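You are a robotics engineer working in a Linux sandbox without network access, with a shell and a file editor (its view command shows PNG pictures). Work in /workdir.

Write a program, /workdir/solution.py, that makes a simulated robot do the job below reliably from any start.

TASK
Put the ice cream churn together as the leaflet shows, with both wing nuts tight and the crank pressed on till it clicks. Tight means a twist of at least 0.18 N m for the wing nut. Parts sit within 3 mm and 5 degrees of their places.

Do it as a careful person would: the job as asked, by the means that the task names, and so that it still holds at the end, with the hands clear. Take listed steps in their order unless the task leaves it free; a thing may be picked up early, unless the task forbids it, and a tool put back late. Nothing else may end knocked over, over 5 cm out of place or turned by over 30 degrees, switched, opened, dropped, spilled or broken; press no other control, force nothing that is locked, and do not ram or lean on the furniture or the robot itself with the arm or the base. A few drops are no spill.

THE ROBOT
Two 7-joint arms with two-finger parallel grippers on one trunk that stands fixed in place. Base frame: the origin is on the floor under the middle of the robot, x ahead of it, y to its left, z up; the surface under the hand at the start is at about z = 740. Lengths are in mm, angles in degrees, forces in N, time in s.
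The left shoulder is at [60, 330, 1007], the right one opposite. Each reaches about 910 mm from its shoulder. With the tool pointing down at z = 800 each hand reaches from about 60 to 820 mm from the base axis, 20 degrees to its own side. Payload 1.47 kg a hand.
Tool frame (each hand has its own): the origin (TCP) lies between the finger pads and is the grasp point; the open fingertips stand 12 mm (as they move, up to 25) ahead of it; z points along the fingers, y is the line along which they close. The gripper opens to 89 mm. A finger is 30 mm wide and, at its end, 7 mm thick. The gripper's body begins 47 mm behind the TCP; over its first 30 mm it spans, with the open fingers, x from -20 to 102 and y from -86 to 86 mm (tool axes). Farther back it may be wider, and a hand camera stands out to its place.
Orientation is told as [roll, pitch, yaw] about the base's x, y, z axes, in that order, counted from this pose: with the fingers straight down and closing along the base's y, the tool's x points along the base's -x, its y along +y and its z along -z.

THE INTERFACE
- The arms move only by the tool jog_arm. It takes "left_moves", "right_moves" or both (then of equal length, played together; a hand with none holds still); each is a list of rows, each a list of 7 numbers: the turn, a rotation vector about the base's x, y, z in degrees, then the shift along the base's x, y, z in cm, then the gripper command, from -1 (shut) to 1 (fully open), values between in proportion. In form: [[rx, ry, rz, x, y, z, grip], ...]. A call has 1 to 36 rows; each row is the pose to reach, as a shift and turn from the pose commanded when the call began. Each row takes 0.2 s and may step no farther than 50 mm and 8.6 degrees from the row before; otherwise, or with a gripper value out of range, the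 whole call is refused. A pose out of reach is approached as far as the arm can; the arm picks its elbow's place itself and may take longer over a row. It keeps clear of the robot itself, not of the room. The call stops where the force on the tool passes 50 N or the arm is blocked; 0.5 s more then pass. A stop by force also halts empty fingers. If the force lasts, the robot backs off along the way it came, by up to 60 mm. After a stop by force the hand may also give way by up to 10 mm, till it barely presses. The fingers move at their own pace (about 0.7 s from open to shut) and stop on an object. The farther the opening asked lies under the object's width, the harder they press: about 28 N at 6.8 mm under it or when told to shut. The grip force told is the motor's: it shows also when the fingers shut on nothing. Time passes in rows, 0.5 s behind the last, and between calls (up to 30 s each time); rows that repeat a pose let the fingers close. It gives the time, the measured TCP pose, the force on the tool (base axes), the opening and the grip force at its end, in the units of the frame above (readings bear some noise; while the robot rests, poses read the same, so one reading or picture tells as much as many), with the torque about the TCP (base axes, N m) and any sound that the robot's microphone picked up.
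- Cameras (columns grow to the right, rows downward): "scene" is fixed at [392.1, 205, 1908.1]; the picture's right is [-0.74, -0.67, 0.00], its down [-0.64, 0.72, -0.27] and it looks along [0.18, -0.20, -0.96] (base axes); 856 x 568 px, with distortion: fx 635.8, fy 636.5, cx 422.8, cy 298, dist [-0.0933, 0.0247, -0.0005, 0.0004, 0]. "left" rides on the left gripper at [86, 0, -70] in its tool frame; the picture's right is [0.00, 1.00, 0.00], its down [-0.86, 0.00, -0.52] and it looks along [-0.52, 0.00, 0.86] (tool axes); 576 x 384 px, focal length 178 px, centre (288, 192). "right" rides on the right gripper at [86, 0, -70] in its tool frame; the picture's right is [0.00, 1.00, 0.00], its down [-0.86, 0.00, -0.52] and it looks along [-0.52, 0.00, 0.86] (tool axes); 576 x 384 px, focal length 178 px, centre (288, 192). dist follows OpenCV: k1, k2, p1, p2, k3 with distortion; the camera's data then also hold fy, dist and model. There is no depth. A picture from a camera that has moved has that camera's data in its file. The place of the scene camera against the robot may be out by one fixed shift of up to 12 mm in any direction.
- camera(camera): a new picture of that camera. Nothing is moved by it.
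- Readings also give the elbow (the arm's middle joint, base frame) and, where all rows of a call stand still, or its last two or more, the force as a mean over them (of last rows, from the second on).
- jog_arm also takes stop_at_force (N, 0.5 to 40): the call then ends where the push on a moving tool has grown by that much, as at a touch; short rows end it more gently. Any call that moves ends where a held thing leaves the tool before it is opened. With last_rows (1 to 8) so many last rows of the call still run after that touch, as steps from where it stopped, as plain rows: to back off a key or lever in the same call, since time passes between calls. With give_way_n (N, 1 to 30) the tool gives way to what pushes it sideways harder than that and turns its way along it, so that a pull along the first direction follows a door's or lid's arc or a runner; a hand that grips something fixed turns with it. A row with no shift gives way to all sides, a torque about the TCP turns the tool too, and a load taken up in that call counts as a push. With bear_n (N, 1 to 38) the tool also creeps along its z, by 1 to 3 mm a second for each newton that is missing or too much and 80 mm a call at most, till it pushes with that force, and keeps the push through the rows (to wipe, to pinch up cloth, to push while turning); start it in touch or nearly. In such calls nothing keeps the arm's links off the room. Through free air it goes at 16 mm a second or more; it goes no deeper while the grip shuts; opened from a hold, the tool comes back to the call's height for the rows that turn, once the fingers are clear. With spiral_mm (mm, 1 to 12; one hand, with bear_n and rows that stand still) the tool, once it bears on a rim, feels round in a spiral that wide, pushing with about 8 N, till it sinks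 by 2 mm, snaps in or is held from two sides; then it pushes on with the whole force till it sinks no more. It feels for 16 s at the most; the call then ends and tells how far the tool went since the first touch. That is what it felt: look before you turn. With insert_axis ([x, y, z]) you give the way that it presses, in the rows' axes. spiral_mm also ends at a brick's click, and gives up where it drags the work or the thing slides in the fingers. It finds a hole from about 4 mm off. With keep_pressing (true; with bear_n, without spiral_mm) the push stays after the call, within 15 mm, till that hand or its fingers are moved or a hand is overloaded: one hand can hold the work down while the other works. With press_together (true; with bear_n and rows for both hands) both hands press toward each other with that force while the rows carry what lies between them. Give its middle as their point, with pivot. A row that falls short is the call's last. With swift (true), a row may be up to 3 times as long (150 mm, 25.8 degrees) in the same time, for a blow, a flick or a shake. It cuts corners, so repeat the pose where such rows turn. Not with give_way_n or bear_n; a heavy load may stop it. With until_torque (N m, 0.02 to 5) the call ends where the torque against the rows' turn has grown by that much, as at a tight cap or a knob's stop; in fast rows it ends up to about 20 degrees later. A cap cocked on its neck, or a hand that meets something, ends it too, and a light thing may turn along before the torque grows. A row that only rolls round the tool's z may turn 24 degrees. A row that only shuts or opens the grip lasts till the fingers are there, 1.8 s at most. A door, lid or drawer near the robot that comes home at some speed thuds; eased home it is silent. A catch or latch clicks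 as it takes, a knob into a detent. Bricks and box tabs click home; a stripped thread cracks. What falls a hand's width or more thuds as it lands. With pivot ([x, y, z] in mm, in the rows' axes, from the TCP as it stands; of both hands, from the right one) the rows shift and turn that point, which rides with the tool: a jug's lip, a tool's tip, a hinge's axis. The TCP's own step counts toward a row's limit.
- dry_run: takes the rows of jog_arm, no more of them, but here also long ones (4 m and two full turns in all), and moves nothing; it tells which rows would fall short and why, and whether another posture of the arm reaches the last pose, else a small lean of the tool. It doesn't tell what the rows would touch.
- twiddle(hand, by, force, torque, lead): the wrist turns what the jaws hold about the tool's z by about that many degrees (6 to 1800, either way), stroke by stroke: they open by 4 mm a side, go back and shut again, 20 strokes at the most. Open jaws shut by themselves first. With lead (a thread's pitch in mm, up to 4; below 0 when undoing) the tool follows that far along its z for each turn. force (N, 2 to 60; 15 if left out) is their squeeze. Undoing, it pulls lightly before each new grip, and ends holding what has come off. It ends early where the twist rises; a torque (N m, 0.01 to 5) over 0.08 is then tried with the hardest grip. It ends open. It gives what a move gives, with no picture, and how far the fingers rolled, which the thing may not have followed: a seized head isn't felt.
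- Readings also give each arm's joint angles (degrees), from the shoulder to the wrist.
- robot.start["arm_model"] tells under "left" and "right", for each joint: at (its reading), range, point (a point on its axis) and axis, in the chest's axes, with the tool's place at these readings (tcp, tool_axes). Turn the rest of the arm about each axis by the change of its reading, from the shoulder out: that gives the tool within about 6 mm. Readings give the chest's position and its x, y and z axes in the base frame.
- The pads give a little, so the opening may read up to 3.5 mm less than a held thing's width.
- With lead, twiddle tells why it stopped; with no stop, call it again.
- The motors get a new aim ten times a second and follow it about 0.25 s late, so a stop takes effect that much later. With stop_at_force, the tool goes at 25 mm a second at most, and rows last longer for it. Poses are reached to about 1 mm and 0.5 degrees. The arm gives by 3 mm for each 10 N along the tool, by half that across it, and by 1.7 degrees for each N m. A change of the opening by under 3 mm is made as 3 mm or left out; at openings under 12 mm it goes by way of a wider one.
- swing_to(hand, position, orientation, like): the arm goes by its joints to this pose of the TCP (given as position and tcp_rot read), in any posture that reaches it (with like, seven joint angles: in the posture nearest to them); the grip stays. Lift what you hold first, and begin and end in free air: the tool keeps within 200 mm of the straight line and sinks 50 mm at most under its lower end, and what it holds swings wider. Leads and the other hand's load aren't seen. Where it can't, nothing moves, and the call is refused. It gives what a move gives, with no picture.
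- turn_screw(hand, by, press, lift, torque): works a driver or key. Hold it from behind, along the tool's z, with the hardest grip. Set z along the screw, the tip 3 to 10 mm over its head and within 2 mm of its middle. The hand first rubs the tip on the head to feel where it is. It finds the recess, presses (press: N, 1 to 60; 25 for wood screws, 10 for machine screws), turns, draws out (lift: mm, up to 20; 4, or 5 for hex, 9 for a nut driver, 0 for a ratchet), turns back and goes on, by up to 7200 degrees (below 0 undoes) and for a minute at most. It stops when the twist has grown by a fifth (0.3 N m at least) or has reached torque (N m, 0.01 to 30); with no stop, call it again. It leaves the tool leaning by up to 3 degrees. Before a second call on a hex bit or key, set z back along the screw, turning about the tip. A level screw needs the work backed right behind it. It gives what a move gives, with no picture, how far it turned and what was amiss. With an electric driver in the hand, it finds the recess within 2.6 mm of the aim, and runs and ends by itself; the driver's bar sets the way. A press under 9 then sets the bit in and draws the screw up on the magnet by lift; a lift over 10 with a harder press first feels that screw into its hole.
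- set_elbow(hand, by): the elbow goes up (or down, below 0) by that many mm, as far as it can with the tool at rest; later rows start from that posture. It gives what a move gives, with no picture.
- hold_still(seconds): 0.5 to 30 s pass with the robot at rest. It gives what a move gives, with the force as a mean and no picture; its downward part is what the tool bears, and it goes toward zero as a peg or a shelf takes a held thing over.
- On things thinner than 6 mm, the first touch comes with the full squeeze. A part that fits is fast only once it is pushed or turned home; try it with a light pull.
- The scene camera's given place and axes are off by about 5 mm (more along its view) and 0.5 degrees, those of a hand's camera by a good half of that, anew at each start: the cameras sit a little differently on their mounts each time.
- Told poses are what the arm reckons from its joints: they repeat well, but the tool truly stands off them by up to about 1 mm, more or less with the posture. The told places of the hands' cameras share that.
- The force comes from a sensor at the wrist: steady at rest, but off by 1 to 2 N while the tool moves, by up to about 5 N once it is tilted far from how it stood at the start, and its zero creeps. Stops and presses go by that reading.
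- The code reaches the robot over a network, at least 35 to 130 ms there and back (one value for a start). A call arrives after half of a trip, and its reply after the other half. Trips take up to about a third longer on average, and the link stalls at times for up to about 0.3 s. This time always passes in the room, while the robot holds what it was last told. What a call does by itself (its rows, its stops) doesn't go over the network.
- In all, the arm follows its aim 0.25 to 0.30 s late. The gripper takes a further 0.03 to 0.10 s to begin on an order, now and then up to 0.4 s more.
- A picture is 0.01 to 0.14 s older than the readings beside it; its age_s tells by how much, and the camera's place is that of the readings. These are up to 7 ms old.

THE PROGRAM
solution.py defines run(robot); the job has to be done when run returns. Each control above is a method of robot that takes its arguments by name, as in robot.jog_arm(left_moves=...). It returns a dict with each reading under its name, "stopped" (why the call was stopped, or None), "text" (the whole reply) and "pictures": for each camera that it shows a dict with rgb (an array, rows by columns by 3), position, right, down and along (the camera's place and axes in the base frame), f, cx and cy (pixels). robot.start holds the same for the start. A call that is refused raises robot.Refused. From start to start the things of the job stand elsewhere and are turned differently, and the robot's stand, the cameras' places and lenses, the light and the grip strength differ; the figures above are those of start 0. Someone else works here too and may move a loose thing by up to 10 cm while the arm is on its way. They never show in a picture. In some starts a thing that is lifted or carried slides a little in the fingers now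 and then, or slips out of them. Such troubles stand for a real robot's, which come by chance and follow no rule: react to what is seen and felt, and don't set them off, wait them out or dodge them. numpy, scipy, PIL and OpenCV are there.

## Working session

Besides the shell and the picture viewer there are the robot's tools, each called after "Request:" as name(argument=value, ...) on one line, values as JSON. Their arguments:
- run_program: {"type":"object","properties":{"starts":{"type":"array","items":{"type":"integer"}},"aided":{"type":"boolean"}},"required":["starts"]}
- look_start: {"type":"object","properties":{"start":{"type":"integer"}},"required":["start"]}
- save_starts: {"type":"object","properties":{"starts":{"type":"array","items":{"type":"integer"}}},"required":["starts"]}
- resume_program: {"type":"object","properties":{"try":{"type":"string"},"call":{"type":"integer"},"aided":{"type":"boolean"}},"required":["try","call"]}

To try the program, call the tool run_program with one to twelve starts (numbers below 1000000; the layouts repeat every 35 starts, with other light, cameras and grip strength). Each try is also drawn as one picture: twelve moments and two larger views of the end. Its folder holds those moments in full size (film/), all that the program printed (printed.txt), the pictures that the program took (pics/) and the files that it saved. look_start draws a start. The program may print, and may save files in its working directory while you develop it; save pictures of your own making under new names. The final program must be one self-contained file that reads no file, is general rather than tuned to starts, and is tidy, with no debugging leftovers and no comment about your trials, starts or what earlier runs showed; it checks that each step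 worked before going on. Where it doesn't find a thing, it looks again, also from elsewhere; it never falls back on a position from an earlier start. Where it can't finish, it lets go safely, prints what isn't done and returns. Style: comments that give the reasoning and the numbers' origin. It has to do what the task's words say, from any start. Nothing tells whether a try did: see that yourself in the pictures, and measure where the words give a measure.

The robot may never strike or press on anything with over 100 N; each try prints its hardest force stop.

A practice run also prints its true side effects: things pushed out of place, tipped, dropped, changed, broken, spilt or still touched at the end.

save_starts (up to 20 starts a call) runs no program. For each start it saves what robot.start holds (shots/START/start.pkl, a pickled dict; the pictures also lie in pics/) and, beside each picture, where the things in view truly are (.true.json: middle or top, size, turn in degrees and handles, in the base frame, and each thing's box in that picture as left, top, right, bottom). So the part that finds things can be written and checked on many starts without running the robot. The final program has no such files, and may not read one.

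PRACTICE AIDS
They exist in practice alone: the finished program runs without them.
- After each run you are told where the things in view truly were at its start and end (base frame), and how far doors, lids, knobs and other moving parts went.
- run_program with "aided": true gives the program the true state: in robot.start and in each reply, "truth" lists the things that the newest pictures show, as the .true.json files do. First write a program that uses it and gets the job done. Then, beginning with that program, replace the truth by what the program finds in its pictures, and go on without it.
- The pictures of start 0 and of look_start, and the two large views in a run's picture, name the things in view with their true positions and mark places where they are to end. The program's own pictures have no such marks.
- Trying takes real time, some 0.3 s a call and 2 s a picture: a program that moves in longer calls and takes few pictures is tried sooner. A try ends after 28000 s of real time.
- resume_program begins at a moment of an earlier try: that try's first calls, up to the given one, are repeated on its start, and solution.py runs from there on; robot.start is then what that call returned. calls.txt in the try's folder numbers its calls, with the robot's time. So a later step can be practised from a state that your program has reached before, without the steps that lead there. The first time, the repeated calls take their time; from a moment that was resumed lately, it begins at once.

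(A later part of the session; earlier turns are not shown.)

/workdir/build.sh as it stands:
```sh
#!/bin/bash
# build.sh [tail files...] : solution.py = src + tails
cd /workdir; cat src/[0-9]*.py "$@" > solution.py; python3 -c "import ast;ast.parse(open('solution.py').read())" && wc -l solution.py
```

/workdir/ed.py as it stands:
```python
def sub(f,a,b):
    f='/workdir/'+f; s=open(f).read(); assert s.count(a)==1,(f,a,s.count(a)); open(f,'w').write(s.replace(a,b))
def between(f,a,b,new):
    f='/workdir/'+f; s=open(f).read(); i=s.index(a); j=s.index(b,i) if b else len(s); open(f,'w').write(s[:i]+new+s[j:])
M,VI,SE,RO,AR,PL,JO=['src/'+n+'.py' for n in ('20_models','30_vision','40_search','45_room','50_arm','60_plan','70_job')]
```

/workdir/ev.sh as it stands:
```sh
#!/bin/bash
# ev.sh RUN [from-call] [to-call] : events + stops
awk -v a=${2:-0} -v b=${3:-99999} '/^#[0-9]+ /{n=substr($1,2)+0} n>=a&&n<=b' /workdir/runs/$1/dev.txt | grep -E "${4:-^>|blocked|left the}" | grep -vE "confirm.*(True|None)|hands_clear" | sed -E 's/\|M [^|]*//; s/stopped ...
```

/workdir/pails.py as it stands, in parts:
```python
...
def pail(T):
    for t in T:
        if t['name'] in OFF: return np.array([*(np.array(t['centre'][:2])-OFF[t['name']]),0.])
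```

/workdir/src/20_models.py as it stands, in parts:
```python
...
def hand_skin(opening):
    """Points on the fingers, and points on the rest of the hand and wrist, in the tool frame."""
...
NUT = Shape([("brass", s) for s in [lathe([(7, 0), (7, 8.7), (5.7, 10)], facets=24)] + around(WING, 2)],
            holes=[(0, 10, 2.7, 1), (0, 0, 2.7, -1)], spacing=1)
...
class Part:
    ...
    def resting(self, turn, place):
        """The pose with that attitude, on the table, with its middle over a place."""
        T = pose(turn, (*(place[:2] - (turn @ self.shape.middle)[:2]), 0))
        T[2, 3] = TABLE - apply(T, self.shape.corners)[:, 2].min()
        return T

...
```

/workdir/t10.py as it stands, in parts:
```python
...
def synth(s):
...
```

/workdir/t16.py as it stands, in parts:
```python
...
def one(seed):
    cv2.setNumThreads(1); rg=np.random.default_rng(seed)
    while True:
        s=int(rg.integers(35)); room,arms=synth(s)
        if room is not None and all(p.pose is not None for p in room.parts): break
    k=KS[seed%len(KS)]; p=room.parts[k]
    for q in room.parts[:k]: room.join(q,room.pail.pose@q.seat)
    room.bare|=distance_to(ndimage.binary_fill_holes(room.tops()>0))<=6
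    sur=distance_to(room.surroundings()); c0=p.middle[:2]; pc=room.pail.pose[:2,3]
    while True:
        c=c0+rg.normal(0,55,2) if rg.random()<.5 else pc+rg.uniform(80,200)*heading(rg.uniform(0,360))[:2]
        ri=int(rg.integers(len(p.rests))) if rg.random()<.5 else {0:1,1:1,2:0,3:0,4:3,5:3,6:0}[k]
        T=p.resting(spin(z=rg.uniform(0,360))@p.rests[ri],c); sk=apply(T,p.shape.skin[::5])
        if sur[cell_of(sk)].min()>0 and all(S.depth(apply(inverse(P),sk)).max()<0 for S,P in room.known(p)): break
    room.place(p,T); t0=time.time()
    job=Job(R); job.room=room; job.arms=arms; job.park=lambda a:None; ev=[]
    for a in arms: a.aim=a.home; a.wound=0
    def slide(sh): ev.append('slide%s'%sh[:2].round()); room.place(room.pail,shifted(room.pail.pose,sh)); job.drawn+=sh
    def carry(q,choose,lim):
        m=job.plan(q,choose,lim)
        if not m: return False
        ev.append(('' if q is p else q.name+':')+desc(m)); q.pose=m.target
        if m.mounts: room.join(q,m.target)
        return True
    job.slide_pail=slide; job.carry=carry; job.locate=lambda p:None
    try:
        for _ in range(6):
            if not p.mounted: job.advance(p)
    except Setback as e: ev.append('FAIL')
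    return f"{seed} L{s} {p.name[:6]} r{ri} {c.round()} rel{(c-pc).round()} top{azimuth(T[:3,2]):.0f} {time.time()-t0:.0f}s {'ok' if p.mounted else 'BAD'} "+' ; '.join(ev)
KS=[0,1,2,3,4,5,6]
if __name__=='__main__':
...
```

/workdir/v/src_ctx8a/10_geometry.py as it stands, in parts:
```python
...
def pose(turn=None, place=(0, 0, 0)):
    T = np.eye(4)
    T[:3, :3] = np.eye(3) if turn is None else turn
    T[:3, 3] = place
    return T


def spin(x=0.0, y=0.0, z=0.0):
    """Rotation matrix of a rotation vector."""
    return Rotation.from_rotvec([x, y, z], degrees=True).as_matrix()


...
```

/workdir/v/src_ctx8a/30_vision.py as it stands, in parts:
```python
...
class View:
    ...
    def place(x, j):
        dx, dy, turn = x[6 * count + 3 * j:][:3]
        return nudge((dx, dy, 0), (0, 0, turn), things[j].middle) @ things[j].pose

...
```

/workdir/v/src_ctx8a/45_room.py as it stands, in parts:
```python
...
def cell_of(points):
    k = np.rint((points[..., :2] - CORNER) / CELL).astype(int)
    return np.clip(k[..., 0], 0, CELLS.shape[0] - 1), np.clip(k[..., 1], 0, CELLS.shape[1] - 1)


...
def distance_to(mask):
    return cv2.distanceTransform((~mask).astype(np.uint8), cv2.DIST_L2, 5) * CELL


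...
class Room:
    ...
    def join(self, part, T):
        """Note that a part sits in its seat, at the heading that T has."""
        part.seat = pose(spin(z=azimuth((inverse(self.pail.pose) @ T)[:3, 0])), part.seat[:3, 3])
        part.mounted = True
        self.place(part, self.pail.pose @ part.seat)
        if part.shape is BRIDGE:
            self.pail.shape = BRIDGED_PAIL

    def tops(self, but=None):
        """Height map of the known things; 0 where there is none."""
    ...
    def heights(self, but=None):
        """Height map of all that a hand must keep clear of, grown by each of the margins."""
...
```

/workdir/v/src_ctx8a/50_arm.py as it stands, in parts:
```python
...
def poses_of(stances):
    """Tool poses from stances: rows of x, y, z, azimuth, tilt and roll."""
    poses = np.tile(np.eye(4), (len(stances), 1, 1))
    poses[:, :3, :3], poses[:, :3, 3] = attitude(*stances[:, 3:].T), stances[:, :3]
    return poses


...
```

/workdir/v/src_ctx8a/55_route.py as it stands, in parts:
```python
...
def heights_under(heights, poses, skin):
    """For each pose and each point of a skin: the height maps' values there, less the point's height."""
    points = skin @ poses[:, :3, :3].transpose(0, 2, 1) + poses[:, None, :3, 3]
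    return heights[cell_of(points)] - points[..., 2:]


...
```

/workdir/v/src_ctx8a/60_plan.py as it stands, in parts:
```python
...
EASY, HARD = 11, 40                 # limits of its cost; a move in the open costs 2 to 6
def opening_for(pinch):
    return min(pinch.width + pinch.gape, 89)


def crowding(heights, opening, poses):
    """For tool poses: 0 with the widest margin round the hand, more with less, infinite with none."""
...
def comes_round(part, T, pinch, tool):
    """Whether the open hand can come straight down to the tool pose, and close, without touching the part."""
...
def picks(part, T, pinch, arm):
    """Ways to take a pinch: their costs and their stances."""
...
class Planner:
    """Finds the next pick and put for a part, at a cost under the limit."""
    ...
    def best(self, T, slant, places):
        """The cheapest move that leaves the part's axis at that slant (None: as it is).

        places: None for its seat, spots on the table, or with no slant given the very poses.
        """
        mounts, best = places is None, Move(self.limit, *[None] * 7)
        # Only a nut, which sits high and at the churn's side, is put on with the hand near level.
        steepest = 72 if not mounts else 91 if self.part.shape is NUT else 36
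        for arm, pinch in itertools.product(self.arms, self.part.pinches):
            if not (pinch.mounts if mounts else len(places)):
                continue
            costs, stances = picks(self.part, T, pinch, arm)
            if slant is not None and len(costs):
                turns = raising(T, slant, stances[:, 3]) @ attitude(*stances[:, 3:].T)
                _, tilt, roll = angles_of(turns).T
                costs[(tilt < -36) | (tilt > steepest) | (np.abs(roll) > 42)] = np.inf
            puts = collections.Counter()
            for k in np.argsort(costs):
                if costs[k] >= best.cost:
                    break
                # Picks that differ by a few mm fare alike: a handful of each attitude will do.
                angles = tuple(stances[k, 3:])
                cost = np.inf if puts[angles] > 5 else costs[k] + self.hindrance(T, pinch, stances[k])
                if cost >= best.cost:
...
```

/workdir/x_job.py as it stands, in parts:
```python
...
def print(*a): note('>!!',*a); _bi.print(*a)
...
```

```bash
cd /workdir; cat src/45_room.py src/50_arm.py src/55_route.py
```

```text
# ---------------------------------------------------------------- what stands where

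CELL = 3.0
CORNER = np.array([0.0, -810.0])                    # the maps cover all that the arms can reach
CELLS = np.stack(np.mgrid[:400, :540], -1) * CELL + CORNER
MARGINS = (3, 6, 12, 21)                            # clearances that plans are graded by
SURE, FAIR = 0.52, 0.35                             # support that proves a pose, and that keeps one
TALL = 200                                          # for whatever is no part: more than any tin


def cell_of(points):
    k = np.rint((points[..., :2] - CORNER) / CELL).astype(int)
    return np.clip(k[..., 0], 0, CELLS.shape[0] - 1), np.clip(k[..., 1], 0, CELLS.shape[1] - 1)


def disc(radius):
    return cv2.getStructuringElement(cv2.MORPH_ELLIPSE, (2 * round(radius / CELL) + 1,) * 2)


def distance_to(mask):
    return cv2.distanceTransform((~mask).astype(np.uint8), cv2.DIST_L2, 5) * CELL


def proof(thing):
    """The support that is taken as a find: the longer a thing is missing, the less is worth a closer look.

    A nut is so small that its inner edges blur, which costs it about a sixth of its support.
    """
    return max(SURE - 0.08 * (thing.shape is NUT) - 0.04 * thing.misses, FAIR + 0.05)


class Room:
    """The parts as last seen, and the work top as far as it has been seen bare."""

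    def __init__(self):
        self.things = make_parts()
        self.pail, *self.parts = self.things
        self.bare = np.zeros(CELLS.shape[:2], bool)

    def map_table(self, views):
        points = np.dstack([CELLS, np.full(CELLS.shape[:2], TABLE)])
        for view in views:
            self.bare |= sample(bare_table(view).astype(np.float32), view.project(points)) > 0.5

    def known(self, but=None):
        """Shapes and poses of the things. The pail, once found, counts even while its place is in doubt."""
        return [(p.shape, p.pose) for p in self.things if (p.seen or (p is self.pail and p.pose is not None))
                and p is not but and not (p.mounted and but is self.pail)]

    def place(self, thing, T):
        """Note a thing's pose. The mounted parts ride with the pail."""
        if thing is self.pail:
            # The leaflet's view from above has the crank on the right: that end is the pail's +x.
            T = T @ pose(spin(z=180)) if T[1, 0] > 0 else T
            for part in self.parts:
                if part.mounted:
                    part.pose = T @ part.seat
        thing.pose, thing.seen, thing.misses = T, True, 0

    @contextlib.contextmanager
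    def supposing(self, thing, T):
        """For a while, take a thing to be somewhere else. The work top under it is bare."""
        self.bare |= distance_to(ndimage.binary_fill_holes(self.tops() > 0)) <= 6
        kept = thing.pose
        self.place(thing, T)
        try:
            yield
        finally:
            self.place(thing, kept)

    def join(self, part, T):
        """Note that a part sits in its seat, at the heading that T has."""
        part.seat = pose(spin(z=azimuth((inverse(self.pail.pose) @ T)[:3, 0])), part.seat[:3, 3])
        part.mounted = True
        self.place(part, self.pail.pose @ part.seat)
        if part.shape is BRIDGE:
            self.pail.shape = BRIDGED_PAIL

    def tops(self, but=None):
        """Height map of the known things; 0 where there is none."""
        top = np.zeros(CELLS.shape[:2], np.float32)
        for shape, T in self.known(but):
            points = shape.skin
            if shape is self.pail.shape:                                        # it is hollow
                points = points[length(points[:, :2]) > PAIL_MOUTH - 1]
            points = apply(T, points)
            np.maximum.at(top, cell_of(points), points[:, 2])
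        return cv2.morphologyEx(top, cv2.MORPH_CLOSE, disc(9))

    def surroundings(self):
        """Cells of the tins, the leaflet and all that lies past the work top's edges."""
        unseen = ~self.bare & (distance_to(ndimage.binary_fill_holes(self.tops() > 0)) > 6)
        blobs, _ = ndimage.label(cv2.morphologyEx(unseen.astype(np.uint8), cv2.MORPH_OPEN, disc(36)))
        # What is smaller than a tin's foot is a part, or a shadow. The pail is not known at first.
        least = 60000 if self.pail.pose is None else 11000
        return (blobs > 0) & (np.bincount(blobs.ravel())[blobs] * CELL ** 2 > least)

    def heights(self, but=None):
        """Height map of all that a hand must keep clear of, grown by each of the margins."""
        x = CELLS[..., 0]
        beyond = self.surroundings() & (x > x[self.bare].min() + 60)    # nothing stands on the robot's side
        # The leaflet is the one thing with a long straight foot. It leans back by 30 degrees.
        foot = beyond.argmax(0) * CELL
        straight = (foot > 600) & (ndimage.morphological_gradient(foot, 50) < 14)
        leaflet = ndimage.binary_dilation(straight, iterations=20)
        tall = np.where(leaflet, np.minimum((x - foot + 10) / np.tan(np.radians(30)), 280), TALL)
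        top = np.maximum(self.tops(but), beyond * (TABLE + tall))
        return np.dstack([cv2.dilate(top.astype(np.float32), disc(m)) + 2 + m / 4 for m in MARGINS])

    def places_for(self, part, views, step, everywhere):
        """Places where the part might be: no view shows only bare table there, and nothing else is."""
        places = np.mgrid[150:1050:step, -750:750:step].reshape(2, -1).T
        half, broad, _ = np.sort(np.ptp(part.shape.corners, axis=0)) / 2
        middles = np.c_[places, np.full(len(places), TABLE + half)]
        x = CELLS[..., 0]
        possible = (distance_to(self.bare) < broad + 40) & (x > np.percentile(x[self.bare], 1))
        if not everywhere:
            taken = self.surroundings() | ndimage.binary_fill_holes(self.tops(part) > 0)
            possible &= distance_to(taken) > 0.7 * half
        possible, seen = possible[cell_of(places)], False
        slack = {CAN: 45, LID: 15, CRANK: 20, DASHER: 15}.get(part.shape, step)     # steel mirrors the table
        for view in views:
            gap = cv2.distanceTransform(bare_table(view).astype(np.uint8), cv2.DIST_L2, 3)
            possible &= sample(gap, view.project(middles)) * view.pixel_size(middles) < slack
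            seen |= view.sees(middles)
        return places[possible & seen]

    def overlaps(self, part, T):
        """Whether the part would lie in the same space as a known thing."""
        skin = apply(T, part.shape.skin[::9])
        return any((shape.depth(apply(inverse(place), skin)) > -1).mean() > 0.15
                   for shape, place in self.known(part))

    def find(self, thing, views, near=None, within=None, rests=None, everywhere=False):
        """Search the table for a thing, all over or within that far of a place; True if found."""
        step = 5 if thing.shape is NUT else 7
        places = self.places_for(thing, views, step, everywhere)
        if within:
            places = places[length(places - near[:2]) < within]
        covers = self.known(thing)
        # A pose that is already known gives way only to a better one.
        least = max(proof(thing), 0.03 + (thing.seen and support(thing.shape, thing.pose, views, covers) or 0))
        for mark, T in search(thing, views, places, rests or thing.rests, step, covers) if len(places) else []:
            if mark > least and not self.overlaps(thing, T):
                self.place(thing, right_way_round(thing, T, views, covers))
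                return True
        return False

    def confirm(self, thing, views):
        """Refine a thing's pose; False if the views show that it has gone, None if they cannot tell."""
        covers = self.known(thing)
        if not thing.on_table:
            return self.find_off_table(thing, views, [thing.pose], FAIR)
        if support(thing.shape, thing.pose, views, covers) is None:
            return None
        T = settle(thing, thing.pose, views, covers)
        if (support(thing.shape, T, views, covers, expected=True) or 0) < FAIR:
            return False
        self.place(thing, right_way_round(thing, T, views, covers))
        return True

    def follow(self, views):
        """Bring the places of the loose things near the camera up to date."""
        self.map_table(views)
        for thing in self.things:
            if thing.seen and not thing.mounted and views[0].pixel_size(thing.middle) < 1.9:
                thing.seen = self.confirm(thing, views) is not False

    def find_off_table(self, part, views, guesses, least):
        """Fit a part that rests on others, from each guess; True if it is there.

        Steel mirrors the pail, so only the edges count, and of what is in the pail only the top.
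        """
        covers = [(PAIL_DEPTHS, self.pail.pose)] + [(p.shape, p.pose) for p in self.parts
                                                    if p.mounted and p.shape not in (CAN, DASHER)]
        found = []
        for T in guesses:
            T = fit(part.shape, T, views, [3, 3, 3, 3, 3, 10], covers=covers, about=apply(T, part.shape.middle))
            edges = np.array([agreement(part.shape, T, view, covers)[0] for view in views])
            # Of two poses that fit, the better is the one that explains more: a lid's knob, say.
            amount = np.array([len(outline_in(view, part.shape, T, covers)[0]) for view in views])
            if np.sort(edges)[-2:].mean() > least and self.upholds(part, T):
                found.append(((edges ** 2 * amount ** 0.6).sum(), T))
        if found:
            self.place(part, right_way_round(part, max(found, key=lambda f: f[0])[1], views, covers))
        return bool(found)

    def upholds(self, part, T):
        """Whether a part could stay in a pose: it touches something on all sides of its middle."""
        skin = apply(T, part.shape.skin[::3])
        touches = skin[:, 2] < TABLE + 6
        for shape, place in self.known(part):
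            touches |= shape.depth(apply(inverse(place), skin)) > -8
        ways = np.array([heading(angle) for angle in range(0, 360, 30)])
        reach = ((skin[touches] - apply(T, part.shape.middle)) @ ways.T).max(0, initial=-np.inf)
        return reach.min() > -0.4 * part.shape.radius

    def find_askew(self, part, views, near):
        """Search for a part that has come to rest on or against something; True if found."""
        places = np.mgrid[-130:131:9, -130:131:9].reshape(2, -1).T
        places = places[length(places) < 135] + near[:2]
        floor = TABLE + PAIL_FLOOR * (length(CELLS - self.pail.pose[:2, 3]) < PAIL_MOUTH)
        ground = np.maximum(self.tops(part), floor)
        return self.find_off_table(part, views, search_askew(part, views, places, ground), proof(part))

    def misfit(self, part, T):
        """How far a pose is off the part's seat, as a share of the 3 mm and 5 degrees allowed."""
        local = inverse(self.pail.pose @ part.seat) @ T
        turned = abs(wrap(azimuth(local[:3, 0]), part.period)) if part.shape in (BRIDGE, CRANK) else 0
        # Of a tall part only the top shows, so that is where it is judged.
        top = part.shape.corners[:, 2].max() * UP
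        return max(length(apply(local, top) - top) / 3, lean(local) / 5, turned / 5)

    def rise(self, part):
        """How far above its seat a part is clear of all the churn."""
        top = max(apply(p.pose, p.shape.corners)[:, 2].max() for p in self.things if p.mounted or p is self.pail)
        return max(top + 20 - apply(self.pail.pose, part.seat[:3, 3])[2], part.entry + 12)

    def pail_may_slide(self, shift):
        """Whether the pail keeps clear of the surroundings, and shoves no part, on that way."""
        centres = np.linspace(self.pail.pose[:3, 3], self.pail.pose[:3, 3] + shift, 5)
        gaps = np.full(5, 200.0)
        for part in self.parts:
            if part.seen and part.on_table:
                corners = apply(part.pose, part.shape.corners)
                gaps = np.minimum(gaps, length((corners - centres[:, None])[..., :2]).min(1))
        return (gaps.min() > min(gaps[0] - 1, PAIL_RIM)
                and distance_to(self.surroundings())[cell_of(centres[-1])] > 125)       # its brackets reach 112

    def free_spots(self, part):
        """A few places with room round them to set a part down, the best first."""
        taken = self.surroundings() | ndimage.binary_fill_holes(self.tops(part) > 0)
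        room = distance_to(taken) - np.ptp(part.shape.corners, axis=0).max() / 2
        # Near the middle both hands reach it.
        worth = np.minimum(room, 70) - 0.12 * length((CELLS - (540, 0)) * (2, 1))
        worth[(room < 20) | (CELLS[..., 0] < 420) | (CELLS[..., 0] > 760)] = -np.inf
        spots = []
        while len(spots) < 8 and np.isfinite(worth.max()):
            spots.append(CELLS[np.unravel_index(worth.argmax(), worth.shape)])
            worth[length(CELLS - spots[-1]) < 90] = -np.inf
        return spots


# ---------------------------------------------------------------- the arms

class Setback(Exception):
    """A step did not go as planned: look again and plan anew."""


class Impasse(Setback):
    """A setback that only a few more tries are spent on."""


def attitude(az, tilt, roll=0.0):
    """The tool's turn: its camera faces az, and tilt swings the fingers from straight down that way."""
    angles = np.stack(np.broadcast_arrays(az, roll, -tilt), -1)
    return Rotation.from_euler("ZXY", angles, degrees=True).as_matrix() * (1, -1, -1)


def angles_of(T):
    """Azimuth, tilt and roll of a tool pose, or of several."""
    angles = Rotation.from_matrix(T[..., :3, :3] * (1, -1, -1)).as_euler("ZXY", degrees=True)
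    return angles[..., [0, 2, 1]] * (1, -1, 1)


def poses_of(stances):
    """Tool poses from stances: rows of x, y, z, azimuth, tilt and roll."""
    poses = np.tile(np.eye(4), (len(stances), 1, 1))
    poses[:, :3, :3], poses[:, :3, 3] = attitude(*stances[:, 3:].T), stances[:, :3]
    return poses


def rows_through(stances):
    """Poses from the first stance through the others, within the 50 mm and 8.6 degrees of a row."""
    rows = []
    for a, b in zip(stances, stances[1:]):
        count = int(max(length(b[:3] - a[:3]) / 35, np.abs(b[3:] - a[3:]).sum() / 8)) + 1
        rows += [*np.linspace(a, b, count + 1)[1:], b]          # the arm follows a row late
    return list(poses_of(np.array(rows)))


# The joints at the parking place with the elbow up and the wrist unwound; both arms read alike.
PARKED_JOINTS = [-32, -39, 0, 137, 0, 82, -32]


class Arm:
    """One arm: its readings, the pose last commanded, what it holds, and moves along straight lines."""

    def __init__(self, robot, side):
        self.robot, self.side = robot, side
        self.sign = 1 if side == "left" else -1
        self.shoulder = np.add(robot.start["chest position"], (60, 330 * self.sign, 0))
        self.home = pose(attitude(0, 0), (300, 480 * self.sign, 1050))      # clear of the other arm
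        self.reply = robot.start
        self.aim = self.pose
        self.grip = 1.0
        self.mount, self.table_colour = CAMERA_MOUNT, None
        # The last joint tells which way round the wrist is wound.
        self.wound = self.outward(self.aim[:3, 3]) + self.sign * self.reading("joint angles")[6]
        self.part, self.hold, self.held_width = None, None, 0       # hold: the part's pose in the tool frame
        self.clicked = False
        self.failed = []                                    # poses at which something went wrong

    def reading(self, name):
        return np.array(self.reply[f"{self.side}_{name}"])

    @property
    def pose(self):
        turn = Rotation.from_euler("xyz", self.reading("tcp_rot"), degrees=True).as_matrix()
        return pose(turn * (-1, 1, -1), self.reading("position"))

    @property
    def opening(self):
        return float(self.reading("opening"))

    def outward(self, place):
        return azimuth(place - self.shoulder)

    def stance(self, T, near=None):
        """Place and angles of a pose. The wrist never winds past facing its shoulder."""
        az, tilt, roll = angles_of(T)
        near = self.outward(T[:3, 3]) if near is None else near
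        return np.array([*T[:3, 3], near + wrap(az - near), tilt, roll])

    def strain(self, poses):
        """How awkward tool poses are: 0 if they are easy, infinite if they are out of reach.

        The arm's model puts the wrist's bend 247 mm behind the TCP and 76 mm beside the tool's
        axis, and at most 648 mm from the shoulder.
        """
        turns, along, places = poses[..., :3, :3], poses[..., :3, 2], poses[..., :3, 3]
        wrist = places - 247 * along
        back = self.shoulder - wrist
        behind = (back * along).sum(-1)
        span = np.hypot(behind, length(back - behind[..., None] * along) - 76)
        wound = np.abs(wrap(azimuth(turns[..., 1]) + 90 - self.outward(places)))
        steep = along[..., 2] < -0.8
        possible = ((span > 190) & (span < 643) & (wound < np.where(steep, 150, 100))
                    & (wrist[..., 0] > 170))                                    # the trunk is there
        cost = (wound / 100) ** 2 + ramp(span, 600, 643) + ramp(span, 260, 190) + ramp(wrist[..., 0], 260, 170)
        for T in self.failed:
            alike = (turns * T[:3, :3]).sum((-2, -1)) > 2.8                     # within 26 degrees
            cost = cost + 2.0 * (alike & (length(places - T[:3, 3]) < 70))
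        return np.where(possible, cost, np.inf)

    def moves(self, poses):
        """The poses as the robot takes them."""
        rows, turn = [], np.zeros(3)
        for T in poses:
            # Past half a turn, the rotation vector must grow on and not flip round.
            short = turn_of(T[:3, :3] @ self.aim[:3, :3].T)
            long = short - 360 * unit(short)
            turn = long if length(long - turn) < length(short - turn) else short
            rows.append([*turn.tolist(), *((T[:3, 3] - self.aim[:3, 3]) / 10).tolist(), self.grip])
        return {f"{self.side}_moves": rows}

    def reaches(self, poses):
        """How many of the poses, played in turn, the robot itself expects to reach."""
        asked = np.unique(np.linspace(0, len(poses) - 1, 36).round().astype(int))
        reply = self.robot.dry_run(**self.moves([poses[k] for k in asked]))
        row = re.search(r"\d+", reply.get(f"{self.side} hand would fall short", ""))
        return asked[int(row[0]) - 1] if row else len(poses)

    def jog(self, poses, **options):
        """Play the poses; True if the call was stopped on the way."""
        self.reply = self.robot.jog_arm(**self.moves(poses), **options)
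        self.clicked |= bool(re.search("snap|click", str(self.reply.get("heard"))))
        stopped = self.reply["stopped"]
        pushing = length(self.reading("wrist_force")) > 7                # the arm gives by 0.3 mm a newton
        arrived = not stopped and (pushing or length(poses[-1][:3, 3] - self.pose[:3, 3]) < 3)
        for T in poses if arrived else poses[:len(poses) // 2] + [self.pose]:
            self.wound += wrap(angles_of(T)[0] - self.wound)
        # After a stop, the robot takes the pose that it has as the one commanded.
        self.aim = poses[-1] if arrived else self.pose
        if self.part and ("left the tool" in (stopped or "") or self.opening < self.held_width - 5):
            part, self.part = self.part, None
            part.pose, part.seen = self.pose @ self.hold, False
            raise Setback("it slipped out of the fingers")
        return bool(stopped)

    def play(self, poses):
        """Move through free air; False if the arm falls short on the way."""
        for k in range(0, len(poses), 22):                # under half a turn in each call
            if self.jog(poses[k:k + 22]):
                self.failed.append(poses[-1])
                raise Setback("the arm met something")
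            if self.aim is not poses[k:k + 22][-1]:
                return False
        return True

    def go(self, goal):
        """Move in a straight line."""
        for _ in range(2):
            if self.play(rows_through([self.stance(self.aim, self.wound), self.stance(goal)])):
                return
        self.failed.append(goal)
        raise Setback("the arm fell short")

    def feel(self, goal, force, step=4.0):
        """Move slowly until the push has grown by force; True if it touched."""
        count = min(36, int(length(goal[:3, 3] - self.aim[:3, 3]) / step) + 1)
        poses = [shifted(goal, (self.aim - goal)[:3, 3] * k / count) for k in range(count)]
        return self.jog(poses[::-1], stop_at_force=force)

    def open(self, width):
        """Set the fingers' opening; 0 squeezes whatever lies between them."""
        self.grip = float(np.clip(width / 44.45 - 1, -1, 1))
        self.jog([self.aim])

    @property
    def parked(self):
        return length(self.aim[:3, 3] - self.home[:3, 3]) < 5

    def unwind(self):
        """From high above all things: swing to the parking place and the usual posture, unless in it."""
        for _ in range(6):                                  # the robot does not always find a way at once
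            if not self.parked or np.abs(self.reading("joint angles") - PARKED_JOINTS).max() > 70:
                with contextlib.suppress(self.robot.Refused):
                    self.reply = self.robot.swing_to(hand=self.side, position=self.home[:3, 3].tolist(),
                                                     orientation=[0, 0, 180], like=PARKED_JOINTS)
                    self.aim, self.wound = self.pose, 0.0

    def picture(self):
        picture = self.robot.camera(camera=self.side)["pictures"][self.side]
        view = View(picture, self.pose[:3, 3], self.opening)
        view.set_mount(self.mount)
        view.table_colour = self.table_colour
        return view


# ---------------------------------------------------------------- ways through the free air

def heights_under(heights, poses, skin):
    """For each pose and each point of a skin: the height maps' values there, less the point's height."""
    points = skin @ poses[:, :3, :3].transpose(0, 2, 1) + poses[:, None, :3, 3]
    return heights[cell_of(points)] - points[..., 2:]


class Router:
    """Finds short ways for a hand, and for a part in it, that keep well clear of all things."""

    SCALE = np.array([1, 1, 1, 1.5, 1.5, 1.5])      # a degree moves the hand's outline by about 1.5 mm

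    def __init__(self, room, arm, opening, part=None, hold=None):
        self.arm = arm
        self.heights = np.maximum(room.heights(but=part), TABLE) + 0.7 * np.array(MARGINS, np.float32)
        self.skin = np.vstack([skin[::2] for skin in hand_skin(10 * round(opening / 10))])
        self.load, self.shunned = None, []
        if part:
            load = part.shape.skin[::len(part.shape.skin) // 150]
            self.skin = np.vstack([self.skin, apply(hold, load)])
            self.load, self.pail = apply(hold, part.shape.middle), room.pail.pose[:2, 3]

    def lifts(self, poses):
        """How much each pose must be raised to keep the widest margin."""
        return np.maximum(heights_under(self.heights, poses, self.skin)[..., -1].max(1), 0)

    def inside(self, poses):
        """How many of the skin's points lie within each margin."""
        return (heights_under(self.heights, poses, self.skin) > 0).sum(1)

    def hazard(self, stances):
        """What a millimetre of the way costs there, beyond its length."""
        poses = poses_of(stances)
        cost = np.log1p(self.inside(poses)) @ (20, 3, 1, 0.5) + np.clip(self.arm.strain(poses) - 1.8, 0, 100)
        for stance in self.shunned:
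            cost += 10 * ramp(length((stances - stance) * self.SCALE), 110, 40)
        if self.load is not None:
            # What falls into the pail is hard to get out, so a load goes round it where it can.
            cost += 6 * ramp(length((poses[:, :3, :3] @ self.load + poses[:, :3, 3])[:, :2] - self.pail), 150, 80)
        return cost

    def cheapest(self, stances):
        """The cheapest way from the first stance to the second, by any of the others, and its mean hazard.

        This is an A* search that prices a leg only when its turn has come.
        """
        gap = length((stances[:, None] - stances) * self.SCALE)
        queue, before = [(0.0, 0.0, 0, 0, True)], {}
        while 1 not in before:
            _, cost, k, parent, priced = heapq.heappop(queue)
            if k not in before and priced:
                before[k] = parent
                for j in range(len(stances)):
                    heapq.heappush(queue, (cost + gap[k, j] + gap[j, 1], cost, j, k, False))
            elif k not in before:
                leg = np.linspace(stances[parent], stances[k], int(gap[parent, k] / 12) + 3)
                hazard = self.hazard(leg)
                cost += gap[parent, k] * (1 + (hazard[1:] + hazard[:-1]).mean() / 2)
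                heapq.heappush(queue, (cost + gap[k, 1], cost, k, parent, True))
        way = [1]
        while way[0]:
            way.insert(0, before[way[0]])
        return stances[way], cost / max(gap[0, 1], 1) - 1

    def route(self, start, goal):
        """Rows between two stances. Corners are tried at random, first far and wide, then near the best."""
        random = np.random.default_rng(len(self.shunned))
        ends = np.array([start, goal])
        way, hazard = self.cheapest(ends)
        corners = np.vstack([ends + (0, 0, rise, 0, 0, 0) for rise in (25, 60, 120)])
        for spread in (1.0, 0.5, 0.25) if hazard > 0.01 else ():
            share = random.uniform(-0.2, len(way) - 0.8, 120)
            tried = np.array([np.interp(share, range(len(way)), column) for column in way.T]).T
            tried += spread * random.normal(size=tried.shape) * (80, 80, 25, 25, 12, 0)
            tried[::2, 2] += self.lifts(poses_of(tried[::2])) + random.uniform(0, 25 * spread, 60)
            tried = tried[np.argsort(self.hazard(tried).round(), kind="stable")[:25]]
            way, _ = self.cheapest(np.vstack([ends, corners, tried]))
            corners = way[1:-1]
        return rows_through(way)

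    def way(self, goal, before=(), after=()):
        """Rows to a goal that touch nothing, and that the arm can play between the poses before and after."""
        arm = self.arm
        start = arm.stance(before[-1]) if before else arm.stance(arm.aim, arm.wound)
        for _ in range(4):
            rows = self.route(start, arm.stance(goal))
            touching = self.inside(np.array([*poses_of(start[None]), *rows]))[:, 0]
            reached = arm.reaches([*before, *rows, *after]) - len(before)
            if reached == len(rows) + len(after) and touching.max() <= touching[[0, -1]].max() + 1:
                return rows
            self.shunned.append(arm.stance(rows[np.clip(reached, 0, len(rows) // 2)]))
        arm.failed.append([goal, *after][-1])
        raise Setback("there is no free way")
```

```bash
cd /workdir; export OMP_NUM_THREADS=1; cat > t29.py <<'E'
from t16 import *
s,k,ri,x,y,yaw=map(int,sys.argv[1].split(','))
room,arms=synth(s); p=room.parts[k]
for q in room.parts[:k]: room.join(q,room.pail.pose@q.seat)
room.bare|=distance_to(ndimage.binary_fill_holes(room.tops()>0))<=6
room.place(p,p.resting(spin(z=yaw)@p.rests[ri],np.array([x,y])))
P=Planner(room,arms,p,HARD); T=p.pose
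print('pail',room.pail.pose[:3,3].round())
H=P.heights[...,0]
for yy in (-260,-200,-155,-100): print(yy,[int(H[cell_of(np.array([xx,yy]))]) for xx in range(780,920,10)])
for arm in arms:
  for pinch in p.pinches:
    c,st=picks(p,T,pinch,arm)
    if not len(c): print(arm.side,pinch[:3],'no picks'); continue
    po=poses_of(st); cr=crowding(P.heights,opening_for(pinch),po)
    fi,re_=hand_skin(opening_for(pinch))
    hf=heights_under(P.heights,po,fi)[...,0].max(1); hr=heights_under(P.heights,po,re_)[...,0].max(1)
    ok=np.isfinite(cr); cm=[comes_round(p,T,pinch,q) for q in po[ok][:200]]
    print(arm.side,pinch[:3],len(c),'uncrowded',ok.sum(),'comes',sum(cm),'fingers free',(hf<0).sum(),'rest free',(hr<0).sum(), 'best',np.maximum(hf,hr).min().round(1), st[np.maximum(hf,hr).argmin()].round())
E
timeout 300 python3 t29.py 29,5,4,809,-155,-54; W=200 ./ev.sh 030_start204 0 2000 2>/dev/null | tail -30; ls runs | grep 204
```

```text
pail [ 605. -100.  740.]
-260 [2, 2, 2, 2, 760, 780, 796, 812, 832, 848, 863, 884, 900, 915]
-200 [2, 2, 2, 2, 760, 780, 796, 812, 832, 848, 863, 884, 900, 915]
-155 [2, 2, 2, 2, 2, 775, 791, 806, 827, 843, 858, 879, 895, 910]
-100 [2, 2, 2, 2, 760, 780, 796, 812, 832, 848, 863, 884, 900, 915]
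left ((0, 0, 15), 34, (1, 0, 0)) no picks
left ((0, 0, 11), 22, (0, 0, 1)) no picks
left ((0, 0, 11), 22, (0, 0, 1)) no picks
left ((-12, 0, 16), 4, (0, 1, 0)) 6 uncrowded 0 comes 0 fingers free 0 rest free 0 best 69.7 [ 792. -131.  766.  -54.   60.    0.]
left ((12, 0, 16), 4, (0, 1, 0)) no picks
right ((0, 0, 15), 34, (1, 0, 0)) 171 uncrowded 0 comes 0 fingers free 0 rest free 49 best 13.4 [ 793. -166.  768.   36.   30.    0.]
right ((0, 0, 11), 22, (0, 0, 1)) no picks
right ((0, 0, 11), 22, (0, 0, 1)) no picks
right ((-12, 0, 16), 4, (0, 1, 0)) 1 uncrowded 0 comes 0 fingers free 0 rest free 0 best 50.8 [ 791. -131.  767.  -54.   50.    0.]
right ((12, 0, 16), 4, (0, 1, 0)) no picks
> find_off_table Lnut False n9  
> find Lnut True max0.50 last0.35 w(250,) (807.5 -156.1 740.0) yaw123 lean0.0 err -1.5 -1.1 0.1 t0 y-54 [3s]
> find Lnut False max0.54 last0.31 w(12,)  [3s]
> plan Lnut L11 NONE 
> make_way False [4s]
> plan Lnut L40 NONE 
> make_way False [3s]
>!! Lnut: there is no way to reach it
> advance ===== Lnut #313
> find Lnut False max0.56 last0.34 w(12,)  [3s]
> plan Lnut L11 NONE 
> make_way False [4s]
> plan Lnut L40 NONE 
> make_way False [4s]
>!! Lnut: there is no way to reach it
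> advance ===== Lnut #323
> find Lnut False max0.58 last0.34 w(12,)  [3s]
> plan Lnut L11 NONE 
> make_way False [4s]
> plan Lnut L40 NONE 
> make_way False [3s]
>!! Lnut: there is no way to reach it
> advance ===== Lnut #333
> find Lnut False max0.59 last0.28 w(12,)  [3s]
> plan Lnut L11 NONE 
> make_way False [3s]
> plan Lnut L40 NONE 
> make_way False [3s]
>!! Lnut: there is no way to reach it
>!! Not done: the Lnut is not on; the crank is not on
030_start204
```

```bash
cd /workdir; export OMP_NUM_THREADS=1; PYTHONPATH=. python3 - <<'E'
from ed import *
sub(PL,'''        steepest = 72 if not mounts else 91 if self.part.shape is NUT else 36
''','''        # With the hand tilted back, its camera sees too little of the stud to aim by.
        least, most = (-36, 72) if not mounts else (-12, 91) if self.part.shape is NUT else (-36, 36)
''')
sub(PL,"costs[(tilt < -36) | (tilt > steepest) | (np.abs(roll) > 42)] = np.inf","costs[(tilt < least) | (tilt > most) | (np.abs(roll) > 42)] = np.inf")
E
./build.sh devtail.py x_job.py; head -20 t8.py; cat devtail.py x_job.py
```

```text
2205 solution.py
from lib import *
import time,pickle,sys
from multiprocessing import Pool
class R: start=pickle.load(open('shots/0/start.pkl','rb'))
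def desc(m):
    if not m: return 'NONE'
    a,b=angles_of(m.pick),angles_of(m.put); h=apply(inverse(m.put)@m.target,m.pinch.centre)
    return '%s %s c%.1f az%.0f t%.0f>az%.0f t%.0f px%.0f d%.1f w%d%s'%(m.arm.side[0],'M' if m.mounts else 'lean%.0f@%.0f,%.0f'%(lean(m.target),*m.target[:2,3]),m.cost,a[0],a[1],b[0],b[1],h[0],tip_ahead(m.pinch.width)-h[2],m.pinch.width,'')
def setup(s):
    L,V,T=survey_of(f'020_start{s}'); room=Room(); room.map_table(V[:6]); used=[]
    T.sort(key=lambda t:t['centre'][1])
    for p in room.things:
        for t in T:
            if SHAPES.get(t['name']) is p.shape and t not in used and p.pose is None: room.place(p,true_pose(t)); used.append(t)
    return room,[Arm(R,s) for s in('left','right')]
def one(s):
    cv2.setNumThreads(1)
    room,arms=setup(s); out=[]
    if not room.pail.seen: return 'no pail'
    for p in room.parts:


# ======== DEV ONLY ========
import pickle as _pk, builtins as _bi, warnings as _w, time as _tm
_w.simplefilter('ignore'); np.set_printoptions(precision=1, suppress=True, linewidth=200)
_F = open('dev.txt', 'w'); _LOG = []
def note(*a): _bi.print(*a, file=_F, flush=True)
def _f(v, n=1): return ' '.join(f'{x:.{n}f}' for x in np.ravel(v))
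class _Spy:
    def __init__(s, r): s.Refused = r.Refused; s.r = r; s.start = r.start; s.last = r.start; s.n = 0; s.truth = r.start.get('truth')
    def __getattr__(s, name):
        f = getattr(s.r, name)
        def call(**k):
            try: L = f(**k)
            except s.Refused as e: note('> refused', name, e); raise
            s.n += 1
            if name == 'camera':
                P = dict(L['pictures'][k['camera']]); P['cam'] = k['camera']; P['tag'] = ''; P['truth'] = s.truth = L.get('truth'); P['call'] = s.n
                P['read'] = {a: b for a, b in s.last.items() if a not in ('pictures', 'text', 'arm_model', 'truth')}
                _LOG.append(P); note(f'#{s.n} pic', len(_LOG) - 1, k['camera'], '' if len(_LOG) > 1 else list(L))
            elif name == 'dry_run':
                if 'every row is in reach' not in L: note(f'#{s.n} dry', len(k.get('left_moves') or k['right_moves']), re.sub(r'(, \d+)+', '..', L['text'])[:200])
            else:
                s.last = L; h = k.get('hand') or ('left' if 'left_moves' in k else 'right')
                R = Rotation.from_euler('xyz', L[h + '_tcp_rot'], degrees=True).as_matrix() * (-1, 1, -1)
                ex = {a[:200]: str(b)[:200] for a, b in L.items() if not a.startswith(('stopped', 'left_', 'right_', 'chest', 'left joints', 'right joints')) and a not in ('t', 'text', 'pictures', 'truth', 'arm_model')}
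                op = {a: b for a, b in k.items() if not a.endswith('_moves') and a != 'hand'}
                note(f"#{s.n} {L['t']:.0f} {h[0]} {'' if name == 'jog_arm' else name}{len(k.get(h + '_moves', []))} {op or ''}|p {_f(L[h + '_position'])}|a {_f(angles_of(R))}|F {_f(L[h + '_wrist_force'])}|M {_f(L[h + '_moment'], 2)}|o {L[h + '_opening']}|J {_f(L[h + '_joint angles'], 0)}|",
                     (L['stopped'] or '')[:200].replace('the force on the tool changed by as much as was asked', 'FORCE').split('the commanded pose now')[0], ex or '')
            return L
        return call
def _save():
    for P in _LOG:
        if not isinstance(P['rgb'], bytes): P['rgb'] = cv2.imencode('.png', np.ascontiguousarray(P['rgb']))[1].tobytes()
    _pk.dump(_LOG, open('log.pkl', 'wb'))
_NAMES={'can':'cream can','dasher':'dasher','lid':'can lid','bridge':'gear bridge','right wing nut':'wing nut','left wing nut':'wing nut','crank':'crank','pail':'ice cream pail'}
_S=[None]
def _p(T): return '(%s) yaw%.0f lean%.1f'%(_f(T[:3,3]),azimuth(T[:3,0]),lean(T))
def _err(part,T):
    c=apply(T,{'crank':(32,0,22),'pail':(0,0,76)}.get(part.name,part.shape.middle)); ts=[t for t in (_S[0].truth or []) if t['name']==_NAMES[part.name]]
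    if not ts: return ''
    t=min(ts,key=lambda t:length(c-t['centre'])); return ' err %s t%s y%.0f'%(_f(c-t['centre']),t['tilt'],t['yaw'])
def _wrap(cls,name,before=None,after=None):
    f=getattr(cls,name)
    def g(s,*a,**k):
        t0=_tm.process_time(); b=before(s,*a,**k) if before else None
        if isinstance(b,str): note('>',name,b)
        r=f(s,*a,**k)
        if after: note('>',name,after(s,r,b,*a,**k),'[%.0fs]'%(_tm.process_time()-t0) if _tm.process_time()-t0>2 else '')
        return r
    setattr(cls,name,g)
def _desc(m):
    if not m: return 'NONE'
    a,b=angles_of(m.pick),angles_of(m.put); h=apply(inverse(m.put)@m.target,m.pinch.centre)
    return '%s %s c%.1f az%.0f t%.0f r%.0f>az%.0f t%.0f px%.0f d%.1f w%d'%(m.arm.side[0],'M' if m.mounts else 'lean%.0f@%.0f,%.0f'%(lean(m.target),*m.target[:2,3]),m.cost,a[0],a[1],a[2],b[0],b[1],h[0],tip_ahead(m.pinch.width)-h[2],m.pinch.width)
_marks=[]
_sup=support
def support(*a,**k):
    r=_sup(*a,**k); _marks.append(r); return r
def _mk():
    m=[x for x in _marks if x is not None]; last=m[-1] if m else -1; _marks.clear(); return 'max%.2f last%.2f'%(max(m,default=-1),last)
_wrap(Job,'plan',None,lambda s,r,b,p,c,l:f'{p.name} L{l} '+_desc(r))
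_wrap(Job,'make_way',None,lambda s,r,b,*a:str(r))
_wrap(Job,'hover',None,lambda s,r,b,p,m:f'{r is not None} roll{np.degrees(np.arcsin(p.pose[2,0])):.0f} '+_p(p.pose))
_wrap(Room,'find',None,lambda s,r,b,t,v,*a,**k:f"{t.name} {r} {_mk()} w{a[1:]} "+(_p(t.pose)+_err(t,t.pose) if r else ''))
_wrap(Room,'confirm',lambda s,t,*a,**k:t.pose,lambda s,r,b,t,*a,**k:f"{t.name} {r} {_mk()} d {_f((t.pose-b)[:3,3])}"+_err(t,t.pose))
_wrap(Room,'misfit',None,lambda s,r,b,p,T:f"{p.name} {r:.2f} local {_p(inverse(s.pail.pose@p.seat)@T)}"+_err(p,T))
_wrap(Room,'find_off_table',None,lambda s,r,b,p,v,g,*a:f"{p.name} {r} n{len(g)} "+(f'{_p(p.pose)} '+_f([agreement(p.shape,p.pose,w,[(PAIL_DEPTHS,s.pail.pose)])[0] for w in v],2)+_err(p,p.pose) if r else ''))
_wrap(Job,'slide_pail',lambda s,d:_f(d))
_wrap(Job,'check_hold',lambda s,a,v:a.hold,lambda s,r,b,a,v:f"{a.part.name} pinch moved {_f(apply(a.hold@inverse(b),(0,0,12))-(0,0,12))} turn {_f(turn_of((a.hold@inverse(b))[:3,:3]))} agree {agreement(a.part.shape,v.tool@a.hold,v)[0]:.2f}"+_err(a.part,v.tool@a.hold))
for _n in ('advance','tighten','look_for'): _wrap(Job,_n,lambda s,p:f'===== {p.name} #{_S[0].n}')
_wrap(Job,'hands_clear',lambda s:'')
def print(*a): note('>!!',*a); _bi.print(*a)
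_run=run
def run(robot):
    _S[0]=_Spy(robot)
    try: _run(_S[0])
    except Exception:
        import traceback; note('>!!',traceback.format_exc()); raise
    finally: _save()
```

```bash
cd /workdir; export OMP_NUM_THREADS=1; sed -e 's/KS=\[0,1,2,3,4,5,6\]/KS=[4,5,4,5,6,3,2]/' -e 's/rg.uniform(80,200)/rg.uniform(80,260)/' -e 's/rg.random()<.5 else pc/rg.random()<.3 else pc/' t16.py > t30.py; timeout 560 python3 t30.py r 1000 1090 > v/mc1.txt; wc -l v/mc1.txt; grep BAD v/mc1.txt | cut -c1-200
```

```text
90 v/mc1.txt
1051 L0 left w r3 [ 859. -352.] rel[ 204. -352.] top123 4s BAD FAIL
```

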